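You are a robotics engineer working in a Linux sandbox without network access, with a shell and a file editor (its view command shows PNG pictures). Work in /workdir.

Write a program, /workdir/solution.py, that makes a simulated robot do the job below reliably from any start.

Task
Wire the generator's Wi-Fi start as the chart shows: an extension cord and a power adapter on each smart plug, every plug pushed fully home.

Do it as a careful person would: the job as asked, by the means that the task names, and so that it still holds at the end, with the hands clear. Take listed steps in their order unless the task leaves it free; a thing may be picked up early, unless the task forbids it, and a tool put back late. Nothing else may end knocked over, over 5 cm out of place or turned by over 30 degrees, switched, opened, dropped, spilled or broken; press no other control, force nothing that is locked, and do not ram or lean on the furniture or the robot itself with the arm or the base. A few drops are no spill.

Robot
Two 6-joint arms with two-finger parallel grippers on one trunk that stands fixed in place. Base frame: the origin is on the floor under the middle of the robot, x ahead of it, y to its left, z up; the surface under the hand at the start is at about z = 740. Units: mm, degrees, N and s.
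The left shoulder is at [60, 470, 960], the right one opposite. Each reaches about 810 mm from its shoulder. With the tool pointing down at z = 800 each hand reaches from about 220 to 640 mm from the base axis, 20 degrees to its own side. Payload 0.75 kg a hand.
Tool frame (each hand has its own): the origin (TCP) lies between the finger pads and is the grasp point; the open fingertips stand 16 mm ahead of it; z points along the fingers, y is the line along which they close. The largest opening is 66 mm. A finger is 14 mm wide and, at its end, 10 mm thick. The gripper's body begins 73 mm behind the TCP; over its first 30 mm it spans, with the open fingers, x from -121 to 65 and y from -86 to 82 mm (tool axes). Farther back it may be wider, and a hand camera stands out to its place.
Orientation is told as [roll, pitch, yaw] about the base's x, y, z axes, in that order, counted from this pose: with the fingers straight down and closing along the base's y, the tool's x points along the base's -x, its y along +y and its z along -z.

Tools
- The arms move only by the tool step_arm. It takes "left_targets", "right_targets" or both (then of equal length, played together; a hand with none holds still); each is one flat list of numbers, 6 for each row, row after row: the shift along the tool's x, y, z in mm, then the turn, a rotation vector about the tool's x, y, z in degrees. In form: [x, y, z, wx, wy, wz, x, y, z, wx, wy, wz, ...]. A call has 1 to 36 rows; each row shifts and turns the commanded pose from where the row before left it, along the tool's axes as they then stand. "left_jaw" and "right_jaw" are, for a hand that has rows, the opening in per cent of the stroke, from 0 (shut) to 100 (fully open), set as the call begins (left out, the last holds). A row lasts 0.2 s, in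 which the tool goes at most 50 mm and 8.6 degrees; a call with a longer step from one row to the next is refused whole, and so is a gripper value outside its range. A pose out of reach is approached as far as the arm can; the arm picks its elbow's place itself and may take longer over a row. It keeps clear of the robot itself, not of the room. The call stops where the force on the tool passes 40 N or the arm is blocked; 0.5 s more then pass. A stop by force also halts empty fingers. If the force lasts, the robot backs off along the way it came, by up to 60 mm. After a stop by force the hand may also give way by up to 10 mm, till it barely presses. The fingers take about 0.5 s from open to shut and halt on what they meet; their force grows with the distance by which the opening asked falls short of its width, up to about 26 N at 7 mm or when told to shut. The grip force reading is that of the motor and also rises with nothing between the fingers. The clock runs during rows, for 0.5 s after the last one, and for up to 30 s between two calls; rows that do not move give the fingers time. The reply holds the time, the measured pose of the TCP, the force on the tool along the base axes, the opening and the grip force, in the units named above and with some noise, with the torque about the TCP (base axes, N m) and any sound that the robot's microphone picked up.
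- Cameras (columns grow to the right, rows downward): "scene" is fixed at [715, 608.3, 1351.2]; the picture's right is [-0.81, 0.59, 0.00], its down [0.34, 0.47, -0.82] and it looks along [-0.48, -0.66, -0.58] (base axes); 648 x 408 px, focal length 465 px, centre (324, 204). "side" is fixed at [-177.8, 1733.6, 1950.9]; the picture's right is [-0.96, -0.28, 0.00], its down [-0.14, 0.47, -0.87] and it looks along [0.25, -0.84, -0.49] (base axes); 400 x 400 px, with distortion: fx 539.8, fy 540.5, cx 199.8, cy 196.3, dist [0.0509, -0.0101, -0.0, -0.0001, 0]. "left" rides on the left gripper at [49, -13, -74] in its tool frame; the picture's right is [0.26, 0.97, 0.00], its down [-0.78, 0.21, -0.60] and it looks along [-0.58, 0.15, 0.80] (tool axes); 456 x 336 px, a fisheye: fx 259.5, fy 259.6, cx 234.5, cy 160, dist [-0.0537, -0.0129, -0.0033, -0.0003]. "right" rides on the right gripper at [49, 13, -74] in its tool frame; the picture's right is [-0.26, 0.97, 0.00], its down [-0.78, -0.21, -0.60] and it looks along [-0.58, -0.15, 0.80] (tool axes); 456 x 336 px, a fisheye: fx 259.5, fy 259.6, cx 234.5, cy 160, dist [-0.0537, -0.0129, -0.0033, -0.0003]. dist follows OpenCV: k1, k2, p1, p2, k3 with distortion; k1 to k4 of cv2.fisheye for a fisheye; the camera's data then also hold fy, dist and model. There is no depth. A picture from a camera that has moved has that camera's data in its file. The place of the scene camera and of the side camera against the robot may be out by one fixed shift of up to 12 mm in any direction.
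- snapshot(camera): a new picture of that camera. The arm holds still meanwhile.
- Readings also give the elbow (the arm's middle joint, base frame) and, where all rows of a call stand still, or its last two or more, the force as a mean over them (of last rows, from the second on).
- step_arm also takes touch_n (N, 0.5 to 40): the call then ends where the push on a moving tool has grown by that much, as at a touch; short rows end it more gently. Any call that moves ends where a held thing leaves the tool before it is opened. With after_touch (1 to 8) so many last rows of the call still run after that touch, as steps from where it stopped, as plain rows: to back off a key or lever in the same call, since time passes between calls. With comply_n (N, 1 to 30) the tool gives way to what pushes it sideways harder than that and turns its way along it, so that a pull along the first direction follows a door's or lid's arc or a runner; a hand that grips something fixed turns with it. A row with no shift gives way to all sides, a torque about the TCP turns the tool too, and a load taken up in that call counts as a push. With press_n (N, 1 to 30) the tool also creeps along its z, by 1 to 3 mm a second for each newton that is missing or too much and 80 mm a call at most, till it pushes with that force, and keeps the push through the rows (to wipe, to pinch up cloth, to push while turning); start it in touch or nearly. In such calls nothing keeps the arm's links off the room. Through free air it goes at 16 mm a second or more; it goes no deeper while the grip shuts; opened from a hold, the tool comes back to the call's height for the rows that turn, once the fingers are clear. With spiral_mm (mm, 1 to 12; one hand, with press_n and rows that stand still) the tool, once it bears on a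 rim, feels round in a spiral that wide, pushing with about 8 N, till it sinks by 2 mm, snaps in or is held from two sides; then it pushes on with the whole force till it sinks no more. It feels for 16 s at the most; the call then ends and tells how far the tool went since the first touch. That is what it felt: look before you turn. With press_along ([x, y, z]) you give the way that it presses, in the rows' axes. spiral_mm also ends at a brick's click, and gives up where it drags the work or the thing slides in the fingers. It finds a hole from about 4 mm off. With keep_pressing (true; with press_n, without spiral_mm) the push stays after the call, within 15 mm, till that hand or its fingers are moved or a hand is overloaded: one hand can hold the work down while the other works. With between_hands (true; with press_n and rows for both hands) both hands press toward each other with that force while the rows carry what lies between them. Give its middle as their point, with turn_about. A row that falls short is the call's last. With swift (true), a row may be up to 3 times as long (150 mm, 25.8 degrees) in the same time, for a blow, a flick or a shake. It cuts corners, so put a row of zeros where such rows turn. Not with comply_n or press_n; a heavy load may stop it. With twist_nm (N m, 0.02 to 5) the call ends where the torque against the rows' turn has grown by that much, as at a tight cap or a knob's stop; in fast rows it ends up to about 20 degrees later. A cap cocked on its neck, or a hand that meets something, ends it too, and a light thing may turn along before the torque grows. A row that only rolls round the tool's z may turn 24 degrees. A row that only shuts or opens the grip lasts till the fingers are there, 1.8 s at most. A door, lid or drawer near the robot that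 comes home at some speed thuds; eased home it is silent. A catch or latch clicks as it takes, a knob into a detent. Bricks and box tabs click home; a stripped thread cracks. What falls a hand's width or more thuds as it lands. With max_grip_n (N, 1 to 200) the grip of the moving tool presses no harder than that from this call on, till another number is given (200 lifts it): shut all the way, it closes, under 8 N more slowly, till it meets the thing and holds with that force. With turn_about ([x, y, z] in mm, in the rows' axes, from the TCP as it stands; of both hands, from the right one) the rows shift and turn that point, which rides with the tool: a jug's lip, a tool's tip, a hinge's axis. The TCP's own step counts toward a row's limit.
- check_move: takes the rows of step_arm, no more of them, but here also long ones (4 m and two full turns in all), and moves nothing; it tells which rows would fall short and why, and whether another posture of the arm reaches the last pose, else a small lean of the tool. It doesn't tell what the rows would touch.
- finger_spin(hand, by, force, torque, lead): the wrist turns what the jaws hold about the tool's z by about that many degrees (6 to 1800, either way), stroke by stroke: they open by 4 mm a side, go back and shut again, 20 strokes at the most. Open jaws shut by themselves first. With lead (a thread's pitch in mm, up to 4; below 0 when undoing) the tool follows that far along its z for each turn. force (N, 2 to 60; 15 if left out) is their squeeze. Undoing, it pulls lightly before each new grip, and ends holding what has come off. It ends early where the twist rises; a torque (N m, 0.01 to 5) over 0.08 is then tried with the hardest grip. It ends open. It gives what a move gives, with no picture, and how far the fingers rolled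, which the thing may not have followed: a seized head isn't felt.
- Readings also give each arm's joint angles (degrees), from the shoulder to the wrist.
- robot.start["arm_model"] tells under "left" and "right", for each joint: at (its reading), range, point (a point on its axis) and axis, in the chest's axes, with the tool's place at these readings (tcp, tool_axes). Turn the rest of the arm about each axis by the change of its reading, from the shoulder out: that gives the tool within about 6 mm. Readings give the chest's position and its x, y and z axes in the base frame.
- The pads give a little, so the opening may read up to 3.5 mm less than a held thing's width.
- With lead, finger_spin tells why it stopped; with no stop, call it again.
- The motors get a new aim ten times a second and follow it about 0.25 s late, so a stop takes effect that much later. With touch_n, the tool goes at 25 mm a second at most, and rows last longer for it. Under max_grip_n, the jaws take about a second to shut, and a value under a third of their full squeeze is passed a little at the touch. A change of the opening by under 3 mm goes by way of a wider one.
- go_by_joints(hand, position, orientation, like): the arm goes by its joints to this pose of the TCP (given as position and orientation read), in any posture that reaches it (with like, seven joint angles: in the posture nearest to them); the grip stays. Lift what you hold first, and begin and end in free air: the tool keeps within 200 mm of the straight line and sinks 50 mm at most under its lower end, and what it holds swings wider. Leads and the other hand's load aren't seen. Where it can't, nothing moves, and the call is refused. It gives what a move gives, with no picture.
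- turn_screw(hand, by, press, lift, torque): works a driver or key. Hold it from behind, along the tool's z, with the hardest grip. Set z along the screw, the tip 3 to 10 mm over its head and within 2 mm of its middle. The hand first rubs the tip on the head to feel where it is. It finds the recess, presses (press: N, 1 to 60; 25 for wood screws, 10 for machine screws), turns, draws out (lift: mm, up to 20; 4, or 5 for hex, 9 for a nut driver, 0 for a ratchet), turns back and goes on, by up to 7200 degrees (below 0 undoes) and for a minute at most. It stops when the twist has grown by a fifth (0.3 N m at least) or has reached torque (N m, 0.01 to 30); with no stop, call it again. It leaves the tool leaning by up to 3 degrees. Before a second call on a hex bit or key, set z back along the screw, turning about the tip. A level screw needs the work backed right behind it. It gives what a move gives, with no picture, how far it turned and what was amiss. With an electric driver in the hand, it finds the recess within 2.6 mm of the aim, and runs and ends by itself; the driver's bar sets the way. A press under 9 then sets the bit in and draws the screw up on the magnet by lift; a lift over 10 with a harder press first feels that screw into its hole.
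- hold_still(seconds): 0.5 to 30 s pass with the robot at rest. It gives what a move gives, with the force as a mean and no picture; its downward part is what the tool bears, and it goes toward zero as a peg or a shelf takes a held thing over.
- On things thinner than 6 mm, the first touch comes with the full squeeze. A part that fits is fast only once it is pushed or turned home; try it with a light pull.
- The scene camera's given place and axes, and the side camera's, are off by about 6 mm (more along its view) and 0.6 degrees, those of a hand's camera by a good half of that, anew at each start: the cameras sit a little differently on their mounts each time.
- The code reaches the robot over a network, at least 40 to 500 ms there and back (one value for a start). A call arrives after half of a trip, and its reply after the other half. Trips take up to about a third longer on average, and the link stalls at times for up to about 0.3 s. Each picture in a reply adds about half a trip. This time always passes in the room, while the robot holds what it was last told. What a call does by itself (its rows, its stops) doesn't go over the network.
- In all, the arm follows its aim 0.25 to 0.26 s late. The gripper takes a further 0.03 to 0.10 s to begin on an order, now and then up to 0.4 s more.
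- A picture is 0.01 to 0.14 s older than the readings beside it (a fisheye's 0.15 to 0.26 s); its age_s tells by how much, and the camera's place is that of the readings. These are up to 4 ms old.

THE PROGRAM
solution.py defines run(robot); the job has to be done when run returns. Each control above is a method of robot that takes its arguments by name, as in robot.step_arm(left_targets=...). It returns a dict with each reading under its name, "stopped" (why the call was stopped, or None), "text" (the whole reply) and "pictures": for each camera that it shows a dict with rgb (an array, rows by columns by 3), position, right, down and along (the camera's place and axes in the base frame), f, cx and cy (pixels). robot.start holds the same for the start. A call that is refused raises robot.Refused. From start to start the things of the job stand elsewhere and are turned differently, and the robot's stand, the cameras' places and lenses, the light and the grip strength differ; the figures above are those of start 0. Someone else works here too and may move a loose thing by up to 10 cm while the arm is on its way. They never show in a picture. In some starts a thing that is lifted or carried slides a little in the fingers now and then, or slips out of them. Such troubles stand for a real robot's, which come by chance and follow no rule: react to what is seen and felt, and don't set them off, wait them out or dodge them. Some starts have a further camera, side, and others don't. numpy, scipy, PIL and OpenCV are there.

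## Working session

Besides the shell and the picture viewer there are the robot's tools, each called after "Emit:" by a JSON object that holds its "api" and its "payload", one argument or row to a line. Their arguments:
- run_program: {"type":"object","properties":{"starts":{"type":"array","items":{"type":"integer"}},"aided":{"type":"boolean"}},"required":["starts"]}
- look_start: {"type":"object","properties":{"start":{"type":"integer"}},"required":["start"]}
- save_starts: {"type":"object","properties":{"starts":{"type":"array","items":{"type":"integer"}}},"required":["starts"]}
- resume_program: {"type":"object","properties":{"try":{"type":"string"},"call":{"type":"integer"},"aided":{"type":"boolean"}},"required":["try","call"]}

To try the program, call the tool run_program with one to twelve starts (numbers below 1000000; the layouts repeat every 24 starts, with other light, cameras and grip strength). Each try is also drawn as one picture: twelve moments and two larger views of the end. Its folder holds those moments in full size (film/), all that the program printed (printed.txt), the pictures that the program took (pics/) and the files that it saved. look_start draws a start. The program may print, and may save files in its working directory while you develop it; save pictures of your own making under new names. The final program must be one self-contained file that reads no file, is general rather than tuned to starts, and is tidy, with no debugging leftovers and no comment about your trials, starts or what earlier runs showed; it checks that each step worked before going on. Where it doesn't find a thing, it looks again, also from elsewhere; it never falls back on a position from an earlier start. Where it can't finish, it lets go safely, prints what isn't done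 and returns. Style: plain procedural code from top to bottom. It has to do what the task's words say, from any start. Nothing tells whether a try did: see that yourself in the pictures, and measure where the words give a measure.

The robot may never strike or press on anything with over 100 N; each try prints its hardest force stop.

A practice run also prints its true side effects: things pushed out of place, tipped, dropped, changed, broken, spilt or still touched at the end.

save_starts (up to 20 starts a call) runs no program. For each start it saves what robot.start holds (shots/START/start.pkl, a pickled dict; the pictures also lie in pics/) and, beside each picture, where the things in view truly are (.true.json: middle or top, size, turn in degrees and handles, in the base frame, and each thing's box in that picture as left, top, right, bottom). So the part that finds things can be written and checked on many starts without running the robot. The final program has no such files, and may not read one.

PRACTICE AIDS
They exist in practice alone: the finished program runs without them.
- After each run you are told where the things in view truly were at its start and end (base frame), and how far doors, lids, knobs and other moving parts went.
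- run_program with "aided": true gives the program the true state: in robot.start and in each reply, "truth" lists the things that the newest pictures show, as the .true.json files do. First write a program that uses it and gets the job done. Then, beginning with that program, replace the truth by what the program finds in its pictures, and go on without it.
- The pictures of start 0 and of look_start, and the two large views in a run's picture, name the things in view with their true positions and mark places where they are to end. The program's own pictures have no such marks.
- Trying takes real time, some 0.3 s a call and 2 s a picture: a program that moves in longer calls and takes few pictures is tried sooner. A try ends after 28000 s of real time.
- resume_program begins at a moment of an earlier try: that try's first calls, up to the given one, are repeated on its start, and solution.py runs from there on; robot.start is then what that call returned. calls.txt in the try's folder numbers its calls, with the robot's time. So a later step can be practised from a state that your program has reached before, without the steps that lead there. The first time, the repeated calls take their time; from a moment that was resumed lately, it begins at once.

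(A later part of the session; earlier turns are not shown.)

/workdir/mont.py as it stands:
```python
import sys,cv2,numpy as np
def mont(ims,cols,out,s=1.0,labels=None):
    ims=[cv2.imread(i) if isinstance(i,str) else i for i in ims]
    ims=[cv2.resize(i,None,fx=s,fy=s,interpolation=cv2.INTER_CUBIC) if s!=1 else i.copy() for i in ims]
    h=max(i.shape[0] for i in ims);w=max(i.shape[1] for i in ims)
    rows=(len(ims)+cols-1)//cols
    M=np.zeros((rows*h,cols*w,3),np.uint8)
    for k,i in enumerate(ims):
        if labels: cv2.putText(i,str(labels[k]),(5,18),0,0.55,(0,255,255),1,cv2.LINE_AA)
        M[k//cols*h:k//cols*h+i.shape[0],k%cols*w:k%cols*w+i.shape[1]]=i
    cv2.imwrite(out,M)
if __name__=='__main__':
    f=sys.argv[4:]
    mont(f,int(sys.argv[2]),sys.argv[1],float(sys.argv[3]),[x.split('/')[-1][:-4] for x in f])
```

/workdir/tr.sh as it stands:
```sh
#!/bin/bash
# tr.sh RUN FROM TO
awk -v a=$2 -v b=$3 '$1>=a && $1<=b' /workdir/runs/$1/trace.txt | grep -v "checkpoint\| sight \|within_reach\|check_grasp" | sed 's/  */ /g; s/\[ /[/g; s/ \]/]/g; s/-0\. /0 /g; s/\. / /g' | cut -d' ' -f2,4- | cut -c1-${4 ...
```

```bash
cd /workdir && cat src/e_arms.py src/f_room.py
```

```text
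# ---------------------------------------------------------------- the arms
# Joint angles and tool poses are the true ones: the readings plus the bias that the cameras reveal.

SIDE = {'left': 1., 'right': -1.}
OTHER = {'left': 'right', 'right': 'left'}
LINKS = [(2, (0, 0, 0)), (1, (60, 0, 300)), (1, (0, 0, 0)), (0, (300, 0, 0)), (1, (0, 0, 0)), (0, (200, 0, 0))]
WRIST_TO_TOOL = np.array([[0., 0, 1], [0, 1, 0], [-1, 0, 0]])
LOWEST = np.array([-170, -100, -85, -170, 8, -170.])
HIGHEST = np.array([170, 68, 85, 170, 120, 170.])
STIFFNESS = np.array([150, 300, 300, 60, 130, 12.5])  # N m a radian
FRICTION = np.array([.16, 1., .35, .1, .17, .1])  # degrees by which a joint trails its aim
SAG = np.array([.05, -.7, .2, 0, -.1, 0])
USUAL_LEAD = np.array([SAG - FRICTION, SAG + FRICTION])  # of the aim over the joint, turning either way
LEAD_SPREAD = np.array([.5, .8, .8, 1.5, .8, 1.2])
STROKE = 66.2
ROBOT = {}
ARMS = {}
HEARD = set()


class Trouble(Exception):
    """A step went wrong and has to be tried again."""


def attempt_to(action, *arguments):
    try:
        action(*arguments)
    except Trouble as trouble:
        print(f'Trouble: {trouble}.')
        return False
    return True


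def frames(hand, joints):
    """The frame of each joint and, last, of the tool."""
    result = [pose((60, 470 * SIDE[hand], 960))]
    for (axis, link), angle in zip(LINKS, joints):
        R = turn(np.eye(3)[axis] * angle)
        result.append(result[-1] @ pose(R @ link, R))
    return result[:-1] + [result[-1] @ pose(rotation=WRIST_TO_TOOL)]


def forward(hand, joints):
    return frames(hand, joints)[-1]


def solve(hand, T):
    """Joint angles for a tool pose. One out of reach gets a stretched elbow, beyond its range."""
    wrist = T[:3, 3] - 200 * T[:3, 2] - (60, 470 * SIDE[hand], 960)
    upper, bend, span = np.hypot(60, 300), np.arctan2(60, 300), length(wrist)
    shoulder = np.arccos(min((upper ** 2 + span ** 2 - 300 ** 2) / (2 * upper * span), 1))
    elbow = np.arccos(max((upper ** 2 + 300 ** 2 - span ** 2) / (2 * upper * 300), -1))
    rise = np.arctan2(wrist[2], length(wrist[:2]))
    q = np.degrees([np.arctan2(wrist[1], wrist[0]), np.pi / 2 - rise - shoulder - bend, np.pi / 2 - elbow + bend])
    R = (turn((0, 0, q[0])) @ turn((0, q[1] + q[2], 0))).T @ T[:3, :3] @ WRIST_TO_TOOL.T
    return np.r_[q, np.degrees([np.arctan2(R[1, 0], -R[2, 0]), np.arccos(np.clip(R[0, 0], -1, 1)),
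                                np.arctan2(R[0, 1], R[0, 2])])]


def solve_near(hand, T, joints):
    """The same for a pose close to a posture. Rather than swing right round, the wrist stays at its limit."""
    q = solve(hand, T)
    q[[3, 5]] = np.clip(joints + wrap(q - joints), -174, 174)[[3, 5]]
    return q


def slack(joints):
    """Degrees left to the nearest limit. A nearly stretched elbow counts as one."""
    return min((joints - LOWEST).min(), (HIGHEST - joints).min(), (joints[2] + 72) / 2.5)


def twist(hand, T):
    """How far the wrist is wound up at a tool pose, in degrees."""
    return solve(hand, T)[[3, 5]].sum() * SIDE[hand]


def jacobian(hand, joints, point):
    """Shift (mm a radian) and turn of a point that rides with the tool, for each joint, in base axes."""
    chain = frames(hand, joints)
    axes = np.array([T[:3, axis] for T, (axis, _) in zip(chain, LINKS)])
    return np.c_[np.cross(axes, point - np.array([T[:3, 3] for T in chain[:-1]])), axes].T


def leaning(position, direction, tilt):
    """A tool pose with the fingers leaning toward a direction. A positive tilt puts the camera on top."""
    return pose(position, turn((0, 0, direction + 180)) @ turn((0, tilt, 0)) @ np.diag([-1., 1, -1]))


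def raised(T, height):
    return pose((0, 0, height)) @ T


def read_joints(hand):
    reply = ROBOT['reply']
    R = Rotation.from_euler('xyz', reply[hand + '_orientation'], degrees=True).as_matrix()
    return solve(hand, pose(reply[hand + '_position'], R @ np.diag([-1., 1, -1])))


def joints_now(hand):
    return read_joints(hand) + ARMS[hand]['bias']


def tool_now(hand):
    return forward(hand, joints_now(hand))


def opening_now(hand):
    return ROBOT['reply'][hand + '_opening']


def force_now(hand):
    return np.array(ROBOT['reply'][hand + '_force'])


def aim_for(hand, joints, way=0):
    """The aim that leaves the joints at these angles when each comes from the given way (-1 to 1)."""
    low, high = ARMS[hand]['lead']
    return joints - ARMS[hand]['bias'] + (low + high) / 2 + (high - low) / 2 * way


def divide(hand, waypoints, pace):
    """Joint angles along the waypoints in steps of at most pace mm, and a turn to match."""
    path = []
    for a, b in zip(waypoints, waypoints[1:]):
        poses = [forward(hand, a + (b - a) * t) for t in np.linspace(0, 1, 9)]
        steps = np.array([offset(inverse(p) @ q) for p, q in zip(poses, poses[1:])]) * 8
        count = int(max(np.linalg.norm(steps[:, :3], axis=1).max() / pace, abs(b - a).max() / 12,
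                        np.linalg.norm(steps[:, 3:], axis=1).max() / min(7, pace / 2))) + 1
        path += [a + (b - a) * (k + 1) / count for k in range(count)]
    return path


def listen(reply):
    """A plug snaps as it goes home, and pops as it is pulled out."""
    HEARD.update(sound for sound in ('snap', 'pop') if sound in str(reply.get('heard')))
    return reply


def drive(aims, pace=35, rest=2, **options):
    """Takes one or both arms through lists of aims."""
    paths = {hand: divide(hand, [ARMS[hand]['aim']] + list(aims[hand]), pace) for hand in aims}
    count = max(map(len, paths.values())) + rest
    for first in range(0, count, 36):
        parts = {hand: (path + path[-1:] * count)[first:min(first + 36, count)] for hand, path in paths.items()}
        for hand, part in parts.items():
            poses = [forward(hand, q) for q in [ARMS[hand]['aim']] + part]
            options[hand + '_targets'] = [float(v) for a, b in zip(poses, poses[1:]) for v in offset(inverse(a) @ b)]
        try:
            reply = ROBOT['reply'] = listen(ROBOT['robot'].step_arm(**options))
        except ROBOT['robot'].Refused as refusal:
            raise Trouble(f'a move was refused ({refusal})')
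        failure = reply['stopped'] or 'out of reach' in reply['text'] and 'the arm fell short'
        for hand, part in parts.items():
            ARMS[hand]['aim'] = read_joints(hand) if failure else part[-1]
        if failure:
            raise Trouble(failure)


def jaw(hand, opening):
    return {hand + '_jaw': float(np.clip(100 * opening / STROKE, 0, 100))}


def grip(hand, opening):
    drive({hand: [ARMS[hand]['aim']]}, rest=4, **jaw(hand, opening))


def learn_lead(hand, way, gain):
    """Notes how far the joints that have just turned the given way trail their aims.
    What friction cannot explain is put down to the aim itself, which is known only by adding up the steps."""
    arm = ARMS[hand]
    miss = np.clip(arm['aim'] - aim_for(hand, joints_now(hand), way), -1, 1)
    lead = arm['lead'] + gain * miss * np.where([way < 0, way > 0], 1, .5)
    arm['lead'] = np.clip(lead, USUAL_LEAD - LEAD_SPREAD, USUAL_LEAD + LEAD_SPREAD)
    arm['aim'] = arm['aim'] - np.where(way < 0, *(lead - arm['lead']))


def follow(hand, waypoints, pace=35, **options):
    """Goes through lists of joint angles in free air."""
    changes = np.diff([joints_now(hand)] + list(waypoints), axis=0)
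    drive({hand: [aim_for(hand, q, np.clip(change / .05, -1, 1)) for q, change in zip(waypoints, changes)]},
          pace, **options)


def line(hand, start, end):
    """Joint angles along a straight line between two tool poses."""
    change = offset(inverse(start) @ end)
    count = int(length(change[:3]) / 20 + length(change[3:]) / 10) + 1
    path = [solve(hand, start)]
    for k in range(count):
        path.append(solve_near(hand, start @ step(change * (k + 1) / count), path[-1]))
    return path[1:]


def go_straight(hand, T, pace=15, **options):
    follow(hand, line(hand, tool_now(hand), T), pace, **options)


def run_up(hand, T, direction, attempt):
    """Comes to a pose with every joint turning the way it will go on along a direction, so friction is repeatable."""
    q = solve_near(hand, T, joints_now(hand))
    rate = solve_near(hand, pose(direction) @ T, q) - q
    way = np.where(rate < 0, -1., 1.)
    back = way * np.maximum(8 * abs(rate), (.3, 1.2, .6, .8, .5, .8))
    approach = [aim_for(hand, q - back * share, way) for share in (1, .75, .5, .33, .2, .08, 0)]
    drive({hand: [aim_for(hand, q - back, -way)] * 2 + approach}, pace=12)
    learn_lead(hand, way, max(.9 / (1 + .6 * attempt), .3))


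def onward(hand, T):
    """The aims that continue a run-up to a pose."""
    return [ARMS[hand]['aim'] + q - joints_now(hand) for q in line(hand, tool_now(hand), T)]


def give(hand, point, force):
    """How far the joints' aims must lead to push with a force (N) at a point."""
    return np.degrees(jacobian(hand, joints_now(hand), point)[:3].T @ force / 1000 / STIFFNESS)


def relax(hands):
    """Lets the arms stay where they are without pushing."""
    drive({hand: [aim_for(hand, joints_now(hand))] for hand in hands}, pace=4)


# ---------------------------------------------------------------- what is where, and keeping clear of it

PLACES = {}  # each thing's pose
SEATS = {}  # for what is plugged in: its host, and its pose in the host's axes
LOOSE = set()  # what is in its socket, but perhaps not home
RELEASES = {}  # for a plug in a box: the tool's pose and its grasp as it let go
CORDS = {}  # for each colour, the cells of the grid where its cord was last seen
EDGES = {}  # of the bench
SNAGS = []  # where a fingertip came down on something unseen
FUMBLES = []  # holds that failed to move a thing
TRIED = []  # ways in which things were rearranged
LAID = []  # places to which a thing was moved, or where it could not be taken
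CORD_GRID = np.dstack([GRID, np.full(GRID.shape[:2], BENCH + 3.5)])
PLATFORM = (-200, -600, BENCH), (185, 600, 840)
FIXTURES = {'outlet': 'left', 'relay': 'right'}  # the boxes, and the hand that serves each
TABS = (-22, -86, -40), (4, 86, -32)  # by which a box is screwed down
TRAIL = (-170, -3, -8), (-50, 3, -2)  # where a cord runs behind its end
BEND = 280  # how far behind its ends a cord bends back
# When a stiff cord is moved by one end, the end to its left stays behind by these shares of its way along, aside
# and round, from each of the three.
LAG = np.array([(.31, -.26, -.41), (-.26, .77, .35), (-.15, .15, .25)])
CORD_PLUGS = ('green plug', 'orange plug')
LEAD_REACH, CORD_REACH = 500, 380  # how far an adapter's lead and an extension cord reach without strain


def kind_of(name):
    return name if name in SHAPES else name.split()[-1]


def family(name):
    """'cord', 'smart plug', 'adapter', 'barrel' or the name of a fixture."""
    kind = kind_of(name)
    return 'smart plug' if 'smart' in kind else 'cord' if ' ' in kind else kind


def members(name):
    """A thing and what is plugged into it, each with its pose in the thing's axes."""
    return [(name, np.eye(4))] + [(other, T) for other, (host, T) in SEATS.items() if host == name]


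def cord_ends(name):
    return [(other, T) for other, T in members(name) if family(other) == 'cord']


def twin(end):
    """The other end of a cord."""
    return end.replace('plug', 'socket') if 'plug' in end else end.replace('socket', 'plug')


def loose_twins(name):
    return [twin(end) for end, _ in cord_ends(name) if twin(end) not in SEATS]


def towed(other, name, T):
    """Where another thing gets to when this one is moved to T."""
    if other not in loose_twins(name):
        return PLACES[other]
    lying, now = level(PLACES[other]), level(T @ dict(cord_ends(name))[twin(other)])
    apart = inverse(level(PLACES[twin(other)])) @ lying
    mirror = np.sign((1, apart[1, 3], apart[1, 3]))
    way = offset(inverse(now @ apart) @ lying)
    x, y, yaw = mirror * (LAG @ (mirror * way[[0, 1, 5]]))
    return now @ apart @ pose((x, y, way[2]), (0, 0, yaw)) @ inverse(lying) @ PLACES[other]


def note_place(name, T):
    for other, inside in members(name):
        PLACES[other] = T @ inside


def tethered(name, T):
    """Whether a thing can lie at T without straining a lead or cord that is plugged in at its other end."""
    ties = [(inside, other.replace(near, far), reach)
            for near, far, reach in (('adapter', 'barrel', LEAD_REACH), ('socket', 'plug', CORD_REACH))
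            for other, inside in members(name) if near in other]
    return all(length(carry(T @ inside, (-47, 0, 0)) - PLACES[end][:3, 3]) < reach
               for inside, end, reach in ties if end in SEATS)


def overhang(name, T):
    """How far the bend of a thing's cord sticks out over the bench's edge when the thing lies at T."""
    bends = [carry(T @ inside, (-BEND, 0, 0)) for _, inside in cord_ends(name)]
    return max([0] + [max(EDGES['near'] - x, y - EDGES['left']) for x, y, _ in bends])


def dragging(name, T):
    """How badly a move to T drags a stiff cord about, by taking its end backward or very far."""
    shifts = [carry(inverse(PLACES[end]), (T @ inside)[:3, 3]) for end, inside in cord_ends(name)]
    return sum(1.5 * max(-shift[0], 0) + 3 * max(length(shift) - 130, 0) for shift in shifts)


def strand(end, T):
    """The two ends of the stretch of cord from its bend to an end that lies at T."""
    return (carry(PLACES[end], (-BEND, 0, 0)) + carry(PLACES[twin(end)], (-BEND, 0, 0))) / 2, T[:3, 3]


def beside(stretch, point):
    """How far a point lies to the left of a stretch, seen from above."""
    return np.cross(stretch[1] - stretch[0], point - stretch[0])[2] / length(stretch[1] - stretch[0])


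def tangles(end, T):
    """How many strands of another loose cord lie across the strand to an end at T."""
    own = strand(end, T)
    others = [strand(other, PLACES[other]) for plug in CORD_PLUGS if plug not in [*SEATS, end, twin(end)]
              for other in (plug, twin(plug))]
    return sum(all(beside(a, b[0]) * beside(a, b[1]) < 0 for a, b in ((own, other), (other, own))) for other in others)


def crosses(name, T):
    """Whether a move to T takes a loose cord's end onto or across its own other strand, or across the other cord."""
    for end, inside in cord_ends(name):
        was, now = (beside(strand(end, PLACES[twin(end)]), U[:3, 3]) for U in (PLACES[end], T @ inside))
        if end.replace('socket', 'plug') not in SEATS:
            return now * np.sign(was) < min(abs(was), 40) - 8 or tangles(end, T @ inside) > tangles(end, PLACES[end])
    return False


def shape_of(name):
    """A thing's shape with what is plugged into it."""
    shape = SHAPES[kind_of(name)]
    if len(members(name)) == 1:
        return shape
    solids = [(carry(T, solid), mix) for other, T in members(name)
              for solid, mix in SHAPES[kind_of(other)]['solids'] if len(solid) > 4 or other == name]
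    hosts = members(name) if family(name) == 'smart plug' else members(name)[:1]
    return {**shape, 'solids': solids,
            'spots': [(tuple(carry(T, point).round(1)), material, sign) for other, T in hosts
                      for point, material, sign in SHAPES[kind_of(other)]['spots'] if sign > 0 and material != 'bench']}


def brick(low, high, count=(2, 2, 2)):
    return np.stack(np.meshgrid(*map(np.linspace, low, high, count)), -1).reshape(-1, 3)


@cache
def bounds(kind):
    """The corners of a simple solid around a kind of thing."""
    solids = [solid for solid, mix in SHAPES[kind]['solids'] if mix]
    return brick(np.vstack(solids).min(0), np.vstack(solids).max(0)) if solids else SHAPES[kind]['solids'][0][0]


def walls(points):
    """Twelve planes that bound a solid with up to eight corners."""
    return np.resize(ConvexHull(points).equations, (12, 4))


HAND_BLOCKS = [(np.eye(4), (-26, -86, -104), (26, 86, -73), (4, 14, 3)),
               (np.eye(4), (-33, -33, -235), (33, 33, -104), (3, 3, 7)),
               (pose((-88, 0, -114), (0, 27, 0)), (-30, -31, -29), (30, 31, 29), (7, 7, 6)),
               (pose((54, 0, -79)), (-24, -25, -12), (14, 25, 12), (4, 5, 3))]


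def finger_points(opening):
    return np.array([(x * (7 + (16 - z) / 3), side * (opening / 2 + y * (10 - min(z, 0) * .42)), z)
                     for z in range(16, -62, -6) for x in np.linspace(-1, 1, 7) for y in (0, .5, 1) for side in (-1, 1)
                     if y == 1 or abs(x) == 1])


@cache
def hand_points(opening):
    """Points all over the hand and between its fingertips, in the tool's axes."""
    between = brick((-5, -opening / 2, 4), (5, opening / 2, 10), (2, 7, 2))
    return np.vstack([finger_points(opening), between] + [carry(T, brick(*block)) for T, *block in HAND_BLOCKS])


def load_points(name):
    """Points all over a thing and what is plugged into it, in its own axes."""
    return np.vstack([carry(T, brick(bounds(kind_of(other))[0], bounds(kind_of(other))[-1], (5, 4, 3)))
                      for other, T in members(name)])


def laden_points(hand):
    """Points all over a hand and what it holds, in the tool's axes."""
    arm = ARMS[hand]
    points = hand_points(round(opening_now(hand)))
    return np.vstack([points, carry(arm['grasp'], load_points(arm['holds']))]) if arm['holds'] else points


def cord_points(skipped):
    """Points on the cords as last seen and on the leads of loose adapters, but not right behind a skipped end."""
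    result = SNAGS + [carry(T, (x, 0, -10)) for name, T in PLACES.items() for x in range(-140, -49, 3)
                      if family(name) == 'adapter' and name not in SEATS and name not in skipped]
    for colour, cells in CORDS.items():
        points = CORD_GRID[cells]
        for end in {colour + ' plug', colour + ' socket'} & set(skipped):
            x, y, _ = carry(inverse(level(PLACES[end])), points).T
            points = points[(abs(y) > 7) | (x > 0) | (x < TRAIL[0][0])]
        result.extend(points)
    return np.reshape(result, (-1, 3))


def obstacles(without=(), hands=(), shrink=0):
    """The things that lie about, except the named ones, and the given hands, as bounding planes; the cords as points.
    Loose things may be shrunk, to let the fingers nudge them aside."""
    skipped = [other for name in [*without, *(arm['holds'] for arm in ARMS.values())] if name
               for other, _ in members(name)]
    room = [walls(carry(T, bounds(kind_of(name)))) + (0, 0, 0, shrink * (' ' in name and name not in SEATS))
            for name, T in PLACES.items() if name not in skipped]
    room += [walls(brick(*PLATFORM))] + [walls(carry(PLACES[box], brick(*TABS))) for box in FIXTURES if box in PLACES]
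    for hand in hands:
        fingers_and_load = laden_points(hand)[laden_points(hand)[:, 2] > -65]
        blocks = [carry(T, brick(low, high)) for T, low, high, _ in HAND_BLOCKS]
        room += [walls(carry(tool_now(hand), points))
                 for points in blocks + [brick(fingers_and_load.min(0), fingers_and_load.max(0))]]
    return np.array(room), KDTree(cord_points(skipped) - (0, 0, shrink / 2))


def outside(points, solids):
    """The least distance from the points to solids given by their planes; below zero inside one."""
    return (solids.reshape(-1, 4) @ np.c_[points, np.ones(len(points))].T).reshape(len(solids), 12, -1).max(1).min()


def clearance(points, room):
    solids, cords = room
    to_cords = cords.query(points[points[:, 2] < BENCH + 35], distance_upper_bound=32)[0]
    return to_cords.min(initial=outside(points, solids))


def ease(hand, poses, points, room, floor=3):
    """How freely a hand takes all these poses: 1 with room to spare, below 0 not at all."""
    joints = [solve(hand, T) for T in poses]
    result = min(1, min(map(slack, joints)) / 12, 3 - np.ptp(joints, axis=0).max() / 20)
    floor = np.where(points[:, 2] < -65, max(floor, 2), floor)
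    for T in poses:
        if result > 0:
            placed = carry(T, points)
            result = min(result, (clearance(placed, room) - 2) / 10, ((placed[:, 2] - floor).min() - BENCH) * 10)
    return result


def travel(hand, goal, pace=35, **options):
    """Goes to a tool pose up, over and down, as low as keeps clear of everything."""
    room, points, start = obstacles(hands=[OTHER[hand]]), laden_points(hand), tool_now(hand)
    routes = []
    for rise in (0, 30, 60, 100, 150):
        top = min(start[2, 3], goal[2, 3]) + rise
        first, last = (raised(T, max(0, top - T[2, 3])) for T in (start, goal))
        over = [solve(hand, first), solve(hand, last)]
        path = divide(hand, over, 20)
        gaps = [min(clearance(placed, room), placed[:, 2].min() - BENCH)
                for placed in (carry(forward(hand, q), points) for q in path)]
        if rise == 0 or min(map(slack, over)) > -8:
            routes.append((min(min(gaps), 22) - rise / 25,
                           line(hand, start, first)[:int(top - start[2, 3] > 1) * 99] + over[1:]
                           + line(hand, last, goal)[:int(top - goal[2, 3] > 1) * 99]))
    follow(hand, max(routes, key=lambda route: route[0])[1], pace, **options)
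```

```bash
cd /workdir && cat src/g_look.py; ls runs/044_start237/film runs/044_start236/film; cat show.py; tail -3 runs/044_start237/calls.txt | cut -c1-200
```

```text
# ---------------------------------------------------------------- looking

ALIKE = [('green smart plug',), ('red smart plug',), ('green socket', 'green plug'), ('orange socket', 'orange plug'),
         ('START adapter', 'STOP adapter'), ('START barrel', 'STOP barrel')]
MOUNTS = {'left': pose((48.55, -12.87, -73.9), (-31.147, -23.986, 72.427)),
          'right': pose((48.55, 12.87, -73.9), (-25.684, -33.359, 100.793))}
BIAS_SPREAD = np.array([.7, .7, .7, 2, 2, 2])


def find_mount(hand, view):
    """Notes where the camera truly sits on the hand, if this view shows the open fingertips better than any before."""
    arm, shape, given = ARMS[hand], fingers(STROKE), inverse(MOUNTS[hand])
    for T in search(view, shape, [pose((0, 0, depth)) @ given for depth in (-10, -5, 0, 5, 10)], 28):
        found = fit(view, shape, T, (4, 4, 4, .3, .3, .3), prior=given)
        if found['match'] > arm['mount match']:
            arm['mount'], arm['mount match'] = inverse(found['T']), found['match']


def place_camera(view):
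    arm = ARMS[view['hand']]
    view['tool'] = forward(view['hand'], view['joints'] + arm['bias'])
    view['camera'] = view['tool'] @ arm['mount']
    view['maps'] = {}


def look(hand, picture=None):
    """A view from a hand's camera, with what the two hands hide in it."""
    view = develop(picture or listen(ROBOT['robot'].snapshot(camera=hand))['pictures'][hand])
    view.update(hand=hand, joints=read_joints(hand))
    place_camera(view)
    other = inverse(view['camera']) @ tool_now(OTHER[hand])
    body = {'solids': [(carry(T, brick(low, high)), None) for T, low, high, _ in HAND_BLOCKS]}
    view['covering'] = (covers(fingers(opening_now(hand)), inverse(ARMS[hand]['mount']))
                        + covers(fingers(opening_now(OTHER[hand])), other) + covers(body, other))
    pixels = np.dstack(np.indices(view['blank'].shape)[::-1])
    view['masked'] = view['blank'] | hidden(rays(view, pixels), view['covering'], .015)
    return view


def look_at(hand, point, direction, distance):
    """Takes a view of a point from as steeply above as the arm can, leaning about the given way."""
    room, points = obstacles(hands=[OTHER[hand]]), hand_points(STROKE)
    for swing, tilt in sorted(product((0, 25, -25, 50, -50, 90, -90), (25, 10, -5, -20)),
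                              key=lambda choice: abs(choice[0]) / 40 - choice[1] / 15):
        T = leaning((0, 0, 0), direction + swing, tilt)
        T = pose(point - carry(T @ MOUNTS[hand], np.multiply((0, -.17, .985), distance))) @ T
        if ease(hand, [T, raised(T, -25)], points, room) > .7:
            travel(hand, T, **jaw(hand, STROKE))
            return look(hand)
    return None


def park(hand):
    T = leaning((330, 330 * SIDE[hand], 930), -90 * SIDE[hand], 35)
    if length(offset(inverse(T) @ tool_now(hand))) > 25:
        travel(hand, T, **jaw(hand, STROKE))


def sightings(views, name):
    """Everything that the views show of this thing's kind."""
    shape = shape_of(name)
    if family(name) == 'cord':
        shape = SHAPES[name.replace('plug', 'socket')]
    expected = [PLACES[other] for names in ALIKE if name in names for other in names if other in PLACES]
    return [found for view in views for found in detect(view, shape, family(name) == 'cord', expected)
            if family(name) != 'cord' or not mated(found)]


def plausible(name, found, within):
    """Whether a sighting lies at about the right height, and not on the chart."""
    shape = SHAPES[kind_of(name)]
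    centre = middle(shape, seen_pose(found))
    height = seen_pose(found)[2, 3] - BENCH - shape['rest']
    if name in FIXTURES:
        return abs(height) < within and centre[1] * SIDE[FIXTURES[name]] > 80
    on_chart = centre[0] > 650
    if 'chart' in PLACES:
        x, y, _ = carry(inverse(PLACES['chart']), centre)
        on_chart = x > 5 and abs(y) < 225
    return -within < height < within + 30 and not on_chart


def assign(names, seen, least):
    """Gives the best distinct sightings to the loose ones among things that look alike; returns those it placed."""
    shape = SHAPES[kind_of(names[0])]
    held = [arm['holds'] for arm in ARMS.values()]
    loose = [name for name in names if name not in SEATS and name not in held]
    taken = [middle(shape, PLACES[name]) for name in names if name not in loose]
    chosen = []
    for found in sorted(seen, key=lambda found: -found['quality']):
        centre = middle(shape, seen_pose(found))
        if (found['quality'] > least and plausible(names[0], found, 10) and len(chosen) < len(loose)
                and all(length(centre - other) > 20 for other in taken)):
            taken.append(centre)
            chosen.append(found)

    def cost(name, found):
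        way = min(length(seen_pose(found)[:3, 3] - PLACES[name][:3, 3]), 150) if name in PLACES else 0
        return way + (100 * prong_match(found) * (1 if 'socket' in name else -1) if family(name) == 'cord' else 0)

    order = min(permutations(loose, len(chosen)), key=lambda order: sum(map(cost, order, chosen)))
    pairs = [(name, found) for name, found in zip(order, chosen) if family(name) != 'cord' or cost(name, found) < 135]
    for name, found in pairs:
        note_place(name, grounded(shape, found))
    return [name for name, _ in pairs]


def calibrate_arms(marks):
    """Finds the joints' biases under which all sightings of each flat thing agree and lie level on the bench."""
    names = sorted({name for name, _ in marks})
    starts = {name: seen_pose(found) for name, found in sorted(marks, key=lambda mark: mark[1]['quality'])}
    views = {id(found['view']): found['view'] for _, found in marks}
    noise = np.diag([1, 1, 2, .5, .5, .5])
    weights = [np.linalg.cholesky(np.linalg.inv(np.linalg.inv(found['H'] + 1e-4 * np.eye(6)) + noise)).T
               for _, found in marks]

    def misses(values):
        biases = dict(zip(SIDE, values[:12].reshape(2, 6)))
        cameras = {key: forward(view['hand'], view['joints'] + biases[view['hand']]) @ ARMS[view['hand']]['mount']
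                   for key, view in views.items()}
        lying = {name: pose((x, y, BENCH + SHAPES[kind_of(name)]['rest']), (0, 0, yaw))
                 for name, (x, y, yaw) in zip(names, values[12:].reshape(-1, 3))}
        return np.concatenate([values[:12] / np.tile(BIAS_SPREAD, 2)] + [
            weight @ offset(inverse(cameras[id(found['view'])] @ found['T']) @ lying[name])
            for weight, (name, found) in zip(weights, marks)])

    values = np.concatenate([ARMS[hand]['bias'] for hand in SIDE]
                            + [(*starts[name][:2, 3], heading(starts[name])) for name in names])
    for loss in ('soft_l1', 'cauchy'):
        values = least_squares(misses, values, loss=loss, max_nfev=15).x
    for hand, bias in zip(SIDE, values[:12].reshape(2, 6)):
        ARMS[hand]['bias'] = bias


def find_chart(views):
    yaws = np.arange(-40, 41, 2)
    scores = sum(tally(view, SHAPES['chart'], yaws) for view in views)
    k, i, j = np.unravel_index(np.argmax(scores), scores.shape)
    PLACES['chart'] = pose((*GRID[i, j], BENCH), (0, 0, yaws[k]))


def find_bench(views):
    votes = sum(plan_view(view, 'bench', 0) for view in views)
    EDGES['near'] = GRID[np.argmin(np.cumsum(votes.sum(1))), 0, 0]
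    EDGES['left'] = GRID[0, np.argmax(np.cumsum(votes.sum(0))), 1]


def note_cords(view):
    """Renews the map of each cord that lies still, wherever the view shows the bench from steeply above."""
    sight = CORD_GRID - view['camera'][:3, 3]
    steep = np.linalg.norm(sight, axis=-1) < -1.8 * sight[..., 2]
    held = [end for arm in ARMS.values() if arm['holds'] for end, _ in cord_ends(arm['holds'])]
    for colour, material in (('green', 'moss'), ('orange', 'orange')):
        if not any(colour in end for end in held):
            shown = plan_view(view, material, 3.5) * steep
            things = [cover for name, T in PLACES.items() if family(name) != 'cord' or colour in name
                      for cover in covers(SHAPES[kind_of(name)], inverse(view['camera']) @ T)]
            cord = shown > 0
            cord[cord] = ~hidden(carry(inverse(view['camera']), CORD_GRID[cord]), things, .015)
            _, pieces, sizes, _ = cv2.connectedComponentsWithStats(np.uint8(cord))
            CORDS[colour] = np.where(shown, cord & (sizes[pieces, cv2.CC_STAT_AREA] > 10), CORDS.get(colour, False))


def interpret(views, seen):
    """Calibrates the arms on what the survey saw and places everything; tells whether all was found."""
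    PLACES.clear()
    marks = [(name, found) for name in ('outlet', 'relay', 'green smart plug', 'red smart plug')
             for view in views for found in sorted(seen[name], key=lambda found: -found['quality'])
             if found['view'] is view and found['quality'] > .5 and plausible(name, found, 25)]
    for _ in range(2):
        calibrate_arms(list({(name, id(found['view'])): (name, found) for name, found in marks[::-1]}.values()))
        for view in views:
            place_camera(view)
        PLACES.clear()
        find_chart(views)
        marks = []
        for names in ALIKE + [(name,) for name in FIXTURES]:
            marks += [(name, found) for name in assign(names, seen[names[0]], .55) if family(name) != 'cord'
                      for found in sorted(seen[names[0]], key=lambda found: -found['quality'])
                      if found['quality'] > .5 and length(offset(inverse(PLACES[name]) @ seen_pose(found))) < 20]
    return len(PLACES) == 13


def pair_leads():
    """Each adapter lies side by side with its own barrel plug; the nearer pair is taken for START."""
    adapters = sorted((PLACES['START adapter'], PLACES['STOP adapter']), key=lambda T: T[0, 3])
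    barrels = min(permutations((PLACES['START barrel'], PLACES['STOP barrel'])), key=lambda order: sum(
        np.sqrt(length(offset(inverse(a) @ b) - (0, -64, -9, 0, 0, 0))) for a, b in zip(adapters, order)))
    for label, adapter_pose, barrel_pose in zip(('START', 'STOP'), adapters, barrels):
        PLACES[label + ' adapter'], PLACES[label + ' barrel'] = adapter_pose, barrel_pose


def survey(views):
    """Looks over the bench with both hands, again from other sides while anything is missing."""
    spots_to_see = {'left': [(380, 140, -90), (550, 200, 180), (480, 0, -100), (400, 60, 190)],
                    'right': [(360, -220, 90), (550, -290, 180), (520, -160, 100), (480, -20, 100)]}
    seen = {name: sightings(views, name) for name in [names[0] for names in ALIKE] + list(FIXTURES)}
    for swing, distance in ((0, 270), (-35, 220), (30, 300)):
        for hand in SIDE:
            for x, y, direction in spots_to_see[hand]:
                view = look_at(hand, np.array((x, y, BENCH + 20)), direction + swing * SIDE[hand], distance)
                if view:
                    views.append(view)
                    find_mount(hand, view)
                    for name in seen:
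                        seen[name] += sightings([view], name)
                    view['maps'].clear()
            park(hand)
        if interpret(views, seen):
            pair_leads()
            find_bench(views)
            for box in FIXTURES:
                PLACES[box] = pose((*PLACES[box][:2, 3], BENCH + SHAPES[box]['rest']), (0, 0, heading(PLACES[box])))
            for view in views:
                note_cords(view)
            return True
    return False


def glance(hand, name, point, swing=0, distance=200):
    """Looks at a point and notes all that lies there; tells whether the named thing was among it."""
    view = look_at(hand, point, (swing - 90) * SIDE[hand], distance)
    if not view:
        return False
    placed = [other for names in ALIKE if any(other not in SEATS for other in names)
              for other in assign(names, sightings([view], names[0]), .58 if name in names else .66)]
    note_cords(view)
    return name in placed


def find(hand, name):
    """Looks for a thing where it was last seen, then round about."""
    last = middle(SHAPES[kind_of(name)], PLACES[name])
    near = [((0, 0), 0, 200), ((0, 0), -50, 270), ((-60, 70), 0, 250), ((-60, -70), 0, 250), ((70, 0), -90, 250)]
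    trips = [(hand, last + (*shift, 0), swing, distance) for shift, swing, distance in near]
    trips += [(looker, np.array((x, y * SIDE[looker], BENCH)), 0, 280) for looker in (hand, OTHER[hand])
              if not ARMS[looker]['holds'] for x in (320, 450, 580) for y in (0, 170, 340)]
    for looker, point, swing, distance in trips:
        if looker != hand:
            park(hand)
        seen = glance(looker, name, point, swing, distance)
        if looker != hand:
            park(looker)
        if seen:
            return
    raise Trouble(f'the {name} is nowhere to be seen')


def begin(robot):
    ROBOT.update(robot=robot, reply=robot.start)
    for record in (PLACES, SEATS, LOOSE, RELEASES, CORDS, HEARD):
        record.clear()
    for hand in SIDE:
        ARMS[hand] = {'aim': read_joints(hand), 'bias': np.zeros(6), 'holds': None, 'grasp': None, 'lead': USUAL_LEAD,
                      'mount': MOUNTS[hand], 'mount match': 0}
        find_mount(hand, develop(robot.start['pictures'][hand]))
    return [look(hand, robot.start['pictures'][hand]) for hand in SIDE]
runs/044_start236/film:
00_0s.png
01_45s.png
02_103s.png
03_157s.png
04_231s.png
05_325s.png
06_513s.png
07_704s.png
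08_872s.png
09_1021s.png
10_1263s.png
11_1471s.png

runs/044_start237/film:
00_0s.png
01_44s.png
02_87s.png
03_129s.png
04_195s.png
05_271s.png
06_381s.png
07_531s.png
08_730s.png
09_866s.png
10_1014s.png
11_1127s.png
import sys,pickle,glob,cv2,numpy as np
from mont import mont
# show.py RUN calls|tags [scale] [cols] [crop x0 y0 x1 y1]
d=glob.glob('/workdir/runs/'+sys.argv[1])[0]; L=pickle.load(open(d+'/log.pkl','rb'))['log']
sel=eval(sys.argv[2]); s=float(sys.argv[3]) if len(sys.argv)>3 else 1.
box=eval(sys.argv[4]) if len(sys.argv)>4 else (0,0,456,336); dots=len(sys.argv)<6
ims=[];lab=[]
F={h:sorted(glob.glob(f'{d}/pics/*_{h}.png'),key=lambda f:int(f.split('/')[-1].split('_')[0]))[L[0]['tag']!='begin' and glob.glob(f'{d}/pics/000_{h}.png')!=[]:] for h in ('left','right')}
for l in L:
    f=[F[l['hand']].pop(0)] if F[l['hand']] else []
    if l['call'] in sel or l['tag'] in sel:
        if not f: continue
        im=(255*(cv2.imread(f[0])/255)**.8).astype('uint8'); im=cv2.resize(im,None,fx=s,fy=s,interpolation=cv2.INTER_CUBIC)
        for P,good in l['dots']*dots:
            for p,g in zip(P,good): cv2.circle(im,tuple(np.round(((p+.5)*s-.5)*16).astype(int)),10 if s<2 else 14,(0,255,255) if g else (255,0,255),-1,cv2.LINE_AA,4)
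        x0,y0,x1,y1=[int(v*s) for v in box]; ims.append(im[y0:y1,x0:x1].copy()); lab.append(f"{l['call']} {l['hand'][0]} {l['tag']}")
mont(ims,min(len(ims),int(1850/ims[0].shape[1])),'/workdir/v/a.png',1,lab)
529 1119.5 s step_arm
530 1124.9 s step_arm
531 1126.4 s step_arm
```

```bash
cd /workdir && python3 - <<'E'
import cv2
a=cv2.imread('runs/044_start237/film/09_866s.png'); b=cv2.imread('runs/044_start236/film/08_872s.png'); c=cv2.imread('runs/044_start236/film/09_1021s.png')
import glob
print(glob.glob('runs/044_start232/film/*'))
ims=[cv2.resize(x[130:408,80:420],None,fx=2.2,fy=2.2,interpolation=cv2.INTER_CUBIC) for x in (a,b,c,cv2.imread(sorted(glob.glob('runs/044_start232/film/*'))[9]))]
import numpy as np
cv2.imwrite('v/b.png',(255*(np.vstack([np.hstack(ims[:2]),np.hstack(ims[2:])])/255)**.7).astype('uint8'))
E
python3 show.py 044_start237 '[343,358,367,369,371,399,417]' 1.3 '(0,0,456,336)' x; ./tr.sh 044_start236 367 436 170 | grep -v "fit m\|^[0-9]* *l p\|pair\|tips\|run_up\|slide" | head -70;  ./tr.sh 044_start232 375 426 170 | grep -v "fit m\|^[0-9]* *l p\|pair\|tips\|run_up\|slide" | head -70
```

```text
['runs/044_start232/film/08_720s.png', 'runs/044_start232/film/06_370s.png', 'runs/044_start232/film/09_848s.png', 'runs/044_start232/film/03_127s.png', 'runs/044_start232/film/00_0s.png', 'runs/044_start232/film/10_994s.png', 'runs/044_start232/film/05_267s.png', 'runs/044_start232/film/07_518s.png', 'runs/044_start232/film/02_84s.png', 'runs/044_start232/film/04_186s.png', 'runs/044_start232/film/11_1107s.png', 'runs/044_start232/film/01_44s.png']
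367 let_go left
369 glance left orange plug [521.1 98.7 751.3]
371 park left
372 lay_down right
372 put_down right [458 28 756.]/112
374 let_go right
376 plug_into_box orange plug outlet STOP
376 park right
377 uncover left orange plug
377 pick left orange plug
377 seek left orange plug
377 find left orange plug
377 glance left orange plug [503.9 89.5 750.5] 0 200
379 glance left orange plug [503.9 89.5 750.5] -50 270
381 take left orange plug G((-14, 0) f0 s0 t35) True
388 before shutting: miss (base) [2.2 0.9 -0.9] F [-1.7 1.2 1.8]
390 opening 31.6
391 pads [-15.1 1.7 -2.9] lean 31
392 insert left outlet [0 31 0.]/180
393 pads [-15.1 1.6 -2.6] lean 31
395 enter left outlet [0 31 0.]/180 [609 243 783.]/-1
409 push left outlet [0 31 0.]/180 [609 243 783.]/-0 30
419 push left outlet [0 31 0.]/180 [608 243 782.]/-0 42
432 TEXT ['heard: snap']
432 let_go left
434 plug_into_box green plug outlet START
434 park right
434 uncover left green plug
434 find left red smart plug
434 glance left red smart plug [462.5 8.5 755.5] 0 200
435 TEXT ['stopped in row 28 (left hand): the arm was blocked; the commanded pose is now the measured one']
435 TROUBLE stopped in row 28 (left hand): the arm was blocked; the commanded pose is now the measured one
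435 recover
436 park right
436 park left
375 let_go left
377 glance left orange plug [362.2 -19.4 750.4]
379 TEXT ['left hand out of reach, approached as far as the arm can: row 14 (row 14: the arm is stretched; short by 2.0 mm and 6.0 degrees)']
379 TROUBLE the arm fell short
379 recover
381 lay_down right
381 put_down right [322 -123 756.]/103
383 let_go right
385 park right
386 park left
388 plug_into_box orange plug outlet STOP
388 park right
388 uncover left orange plug
388 pick left orange plug
388 seek left orange plug
388 find left orange plug
388 glance left orange plug [387.9 -83.8 750.5] 0 200
390 take left orange plug G((-14, 0) f0 s0 t35) True
397 before shutting: miss (base) [-0.1 -1.3 -1.2] F [-1.7 3.6 2.]
399 opening 25.5
400 pads [-14 0 1.1] lean 33
401 insert left outlet [0 31 0.]/180
402 pads [-13.9 0.1 1.4] lean 34
404 enter left outlet [0 31 0.]/180 [611 244 783.]/-0
414 push left outlet [0 31 0.]/180 [610 244 783.]/-0 30
421 TEXT ['heard: snap']
422 let_go left
424 plug_into_box green plug outlet START
424 park right
424 uncover left green plug
424 find left red smart plug
424 glance left red smart plug [326 -138.6 755.5] 0 200
425 TEXT ['stopped in row 26 (left hand): the arm was blocked; the commanded pose is now the measured one']
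425 TROUBLE stopped in row 26 (left hand): the arm was blocked; the commanded pose is now the measured one
425 recover
426 park right
426 park left
```

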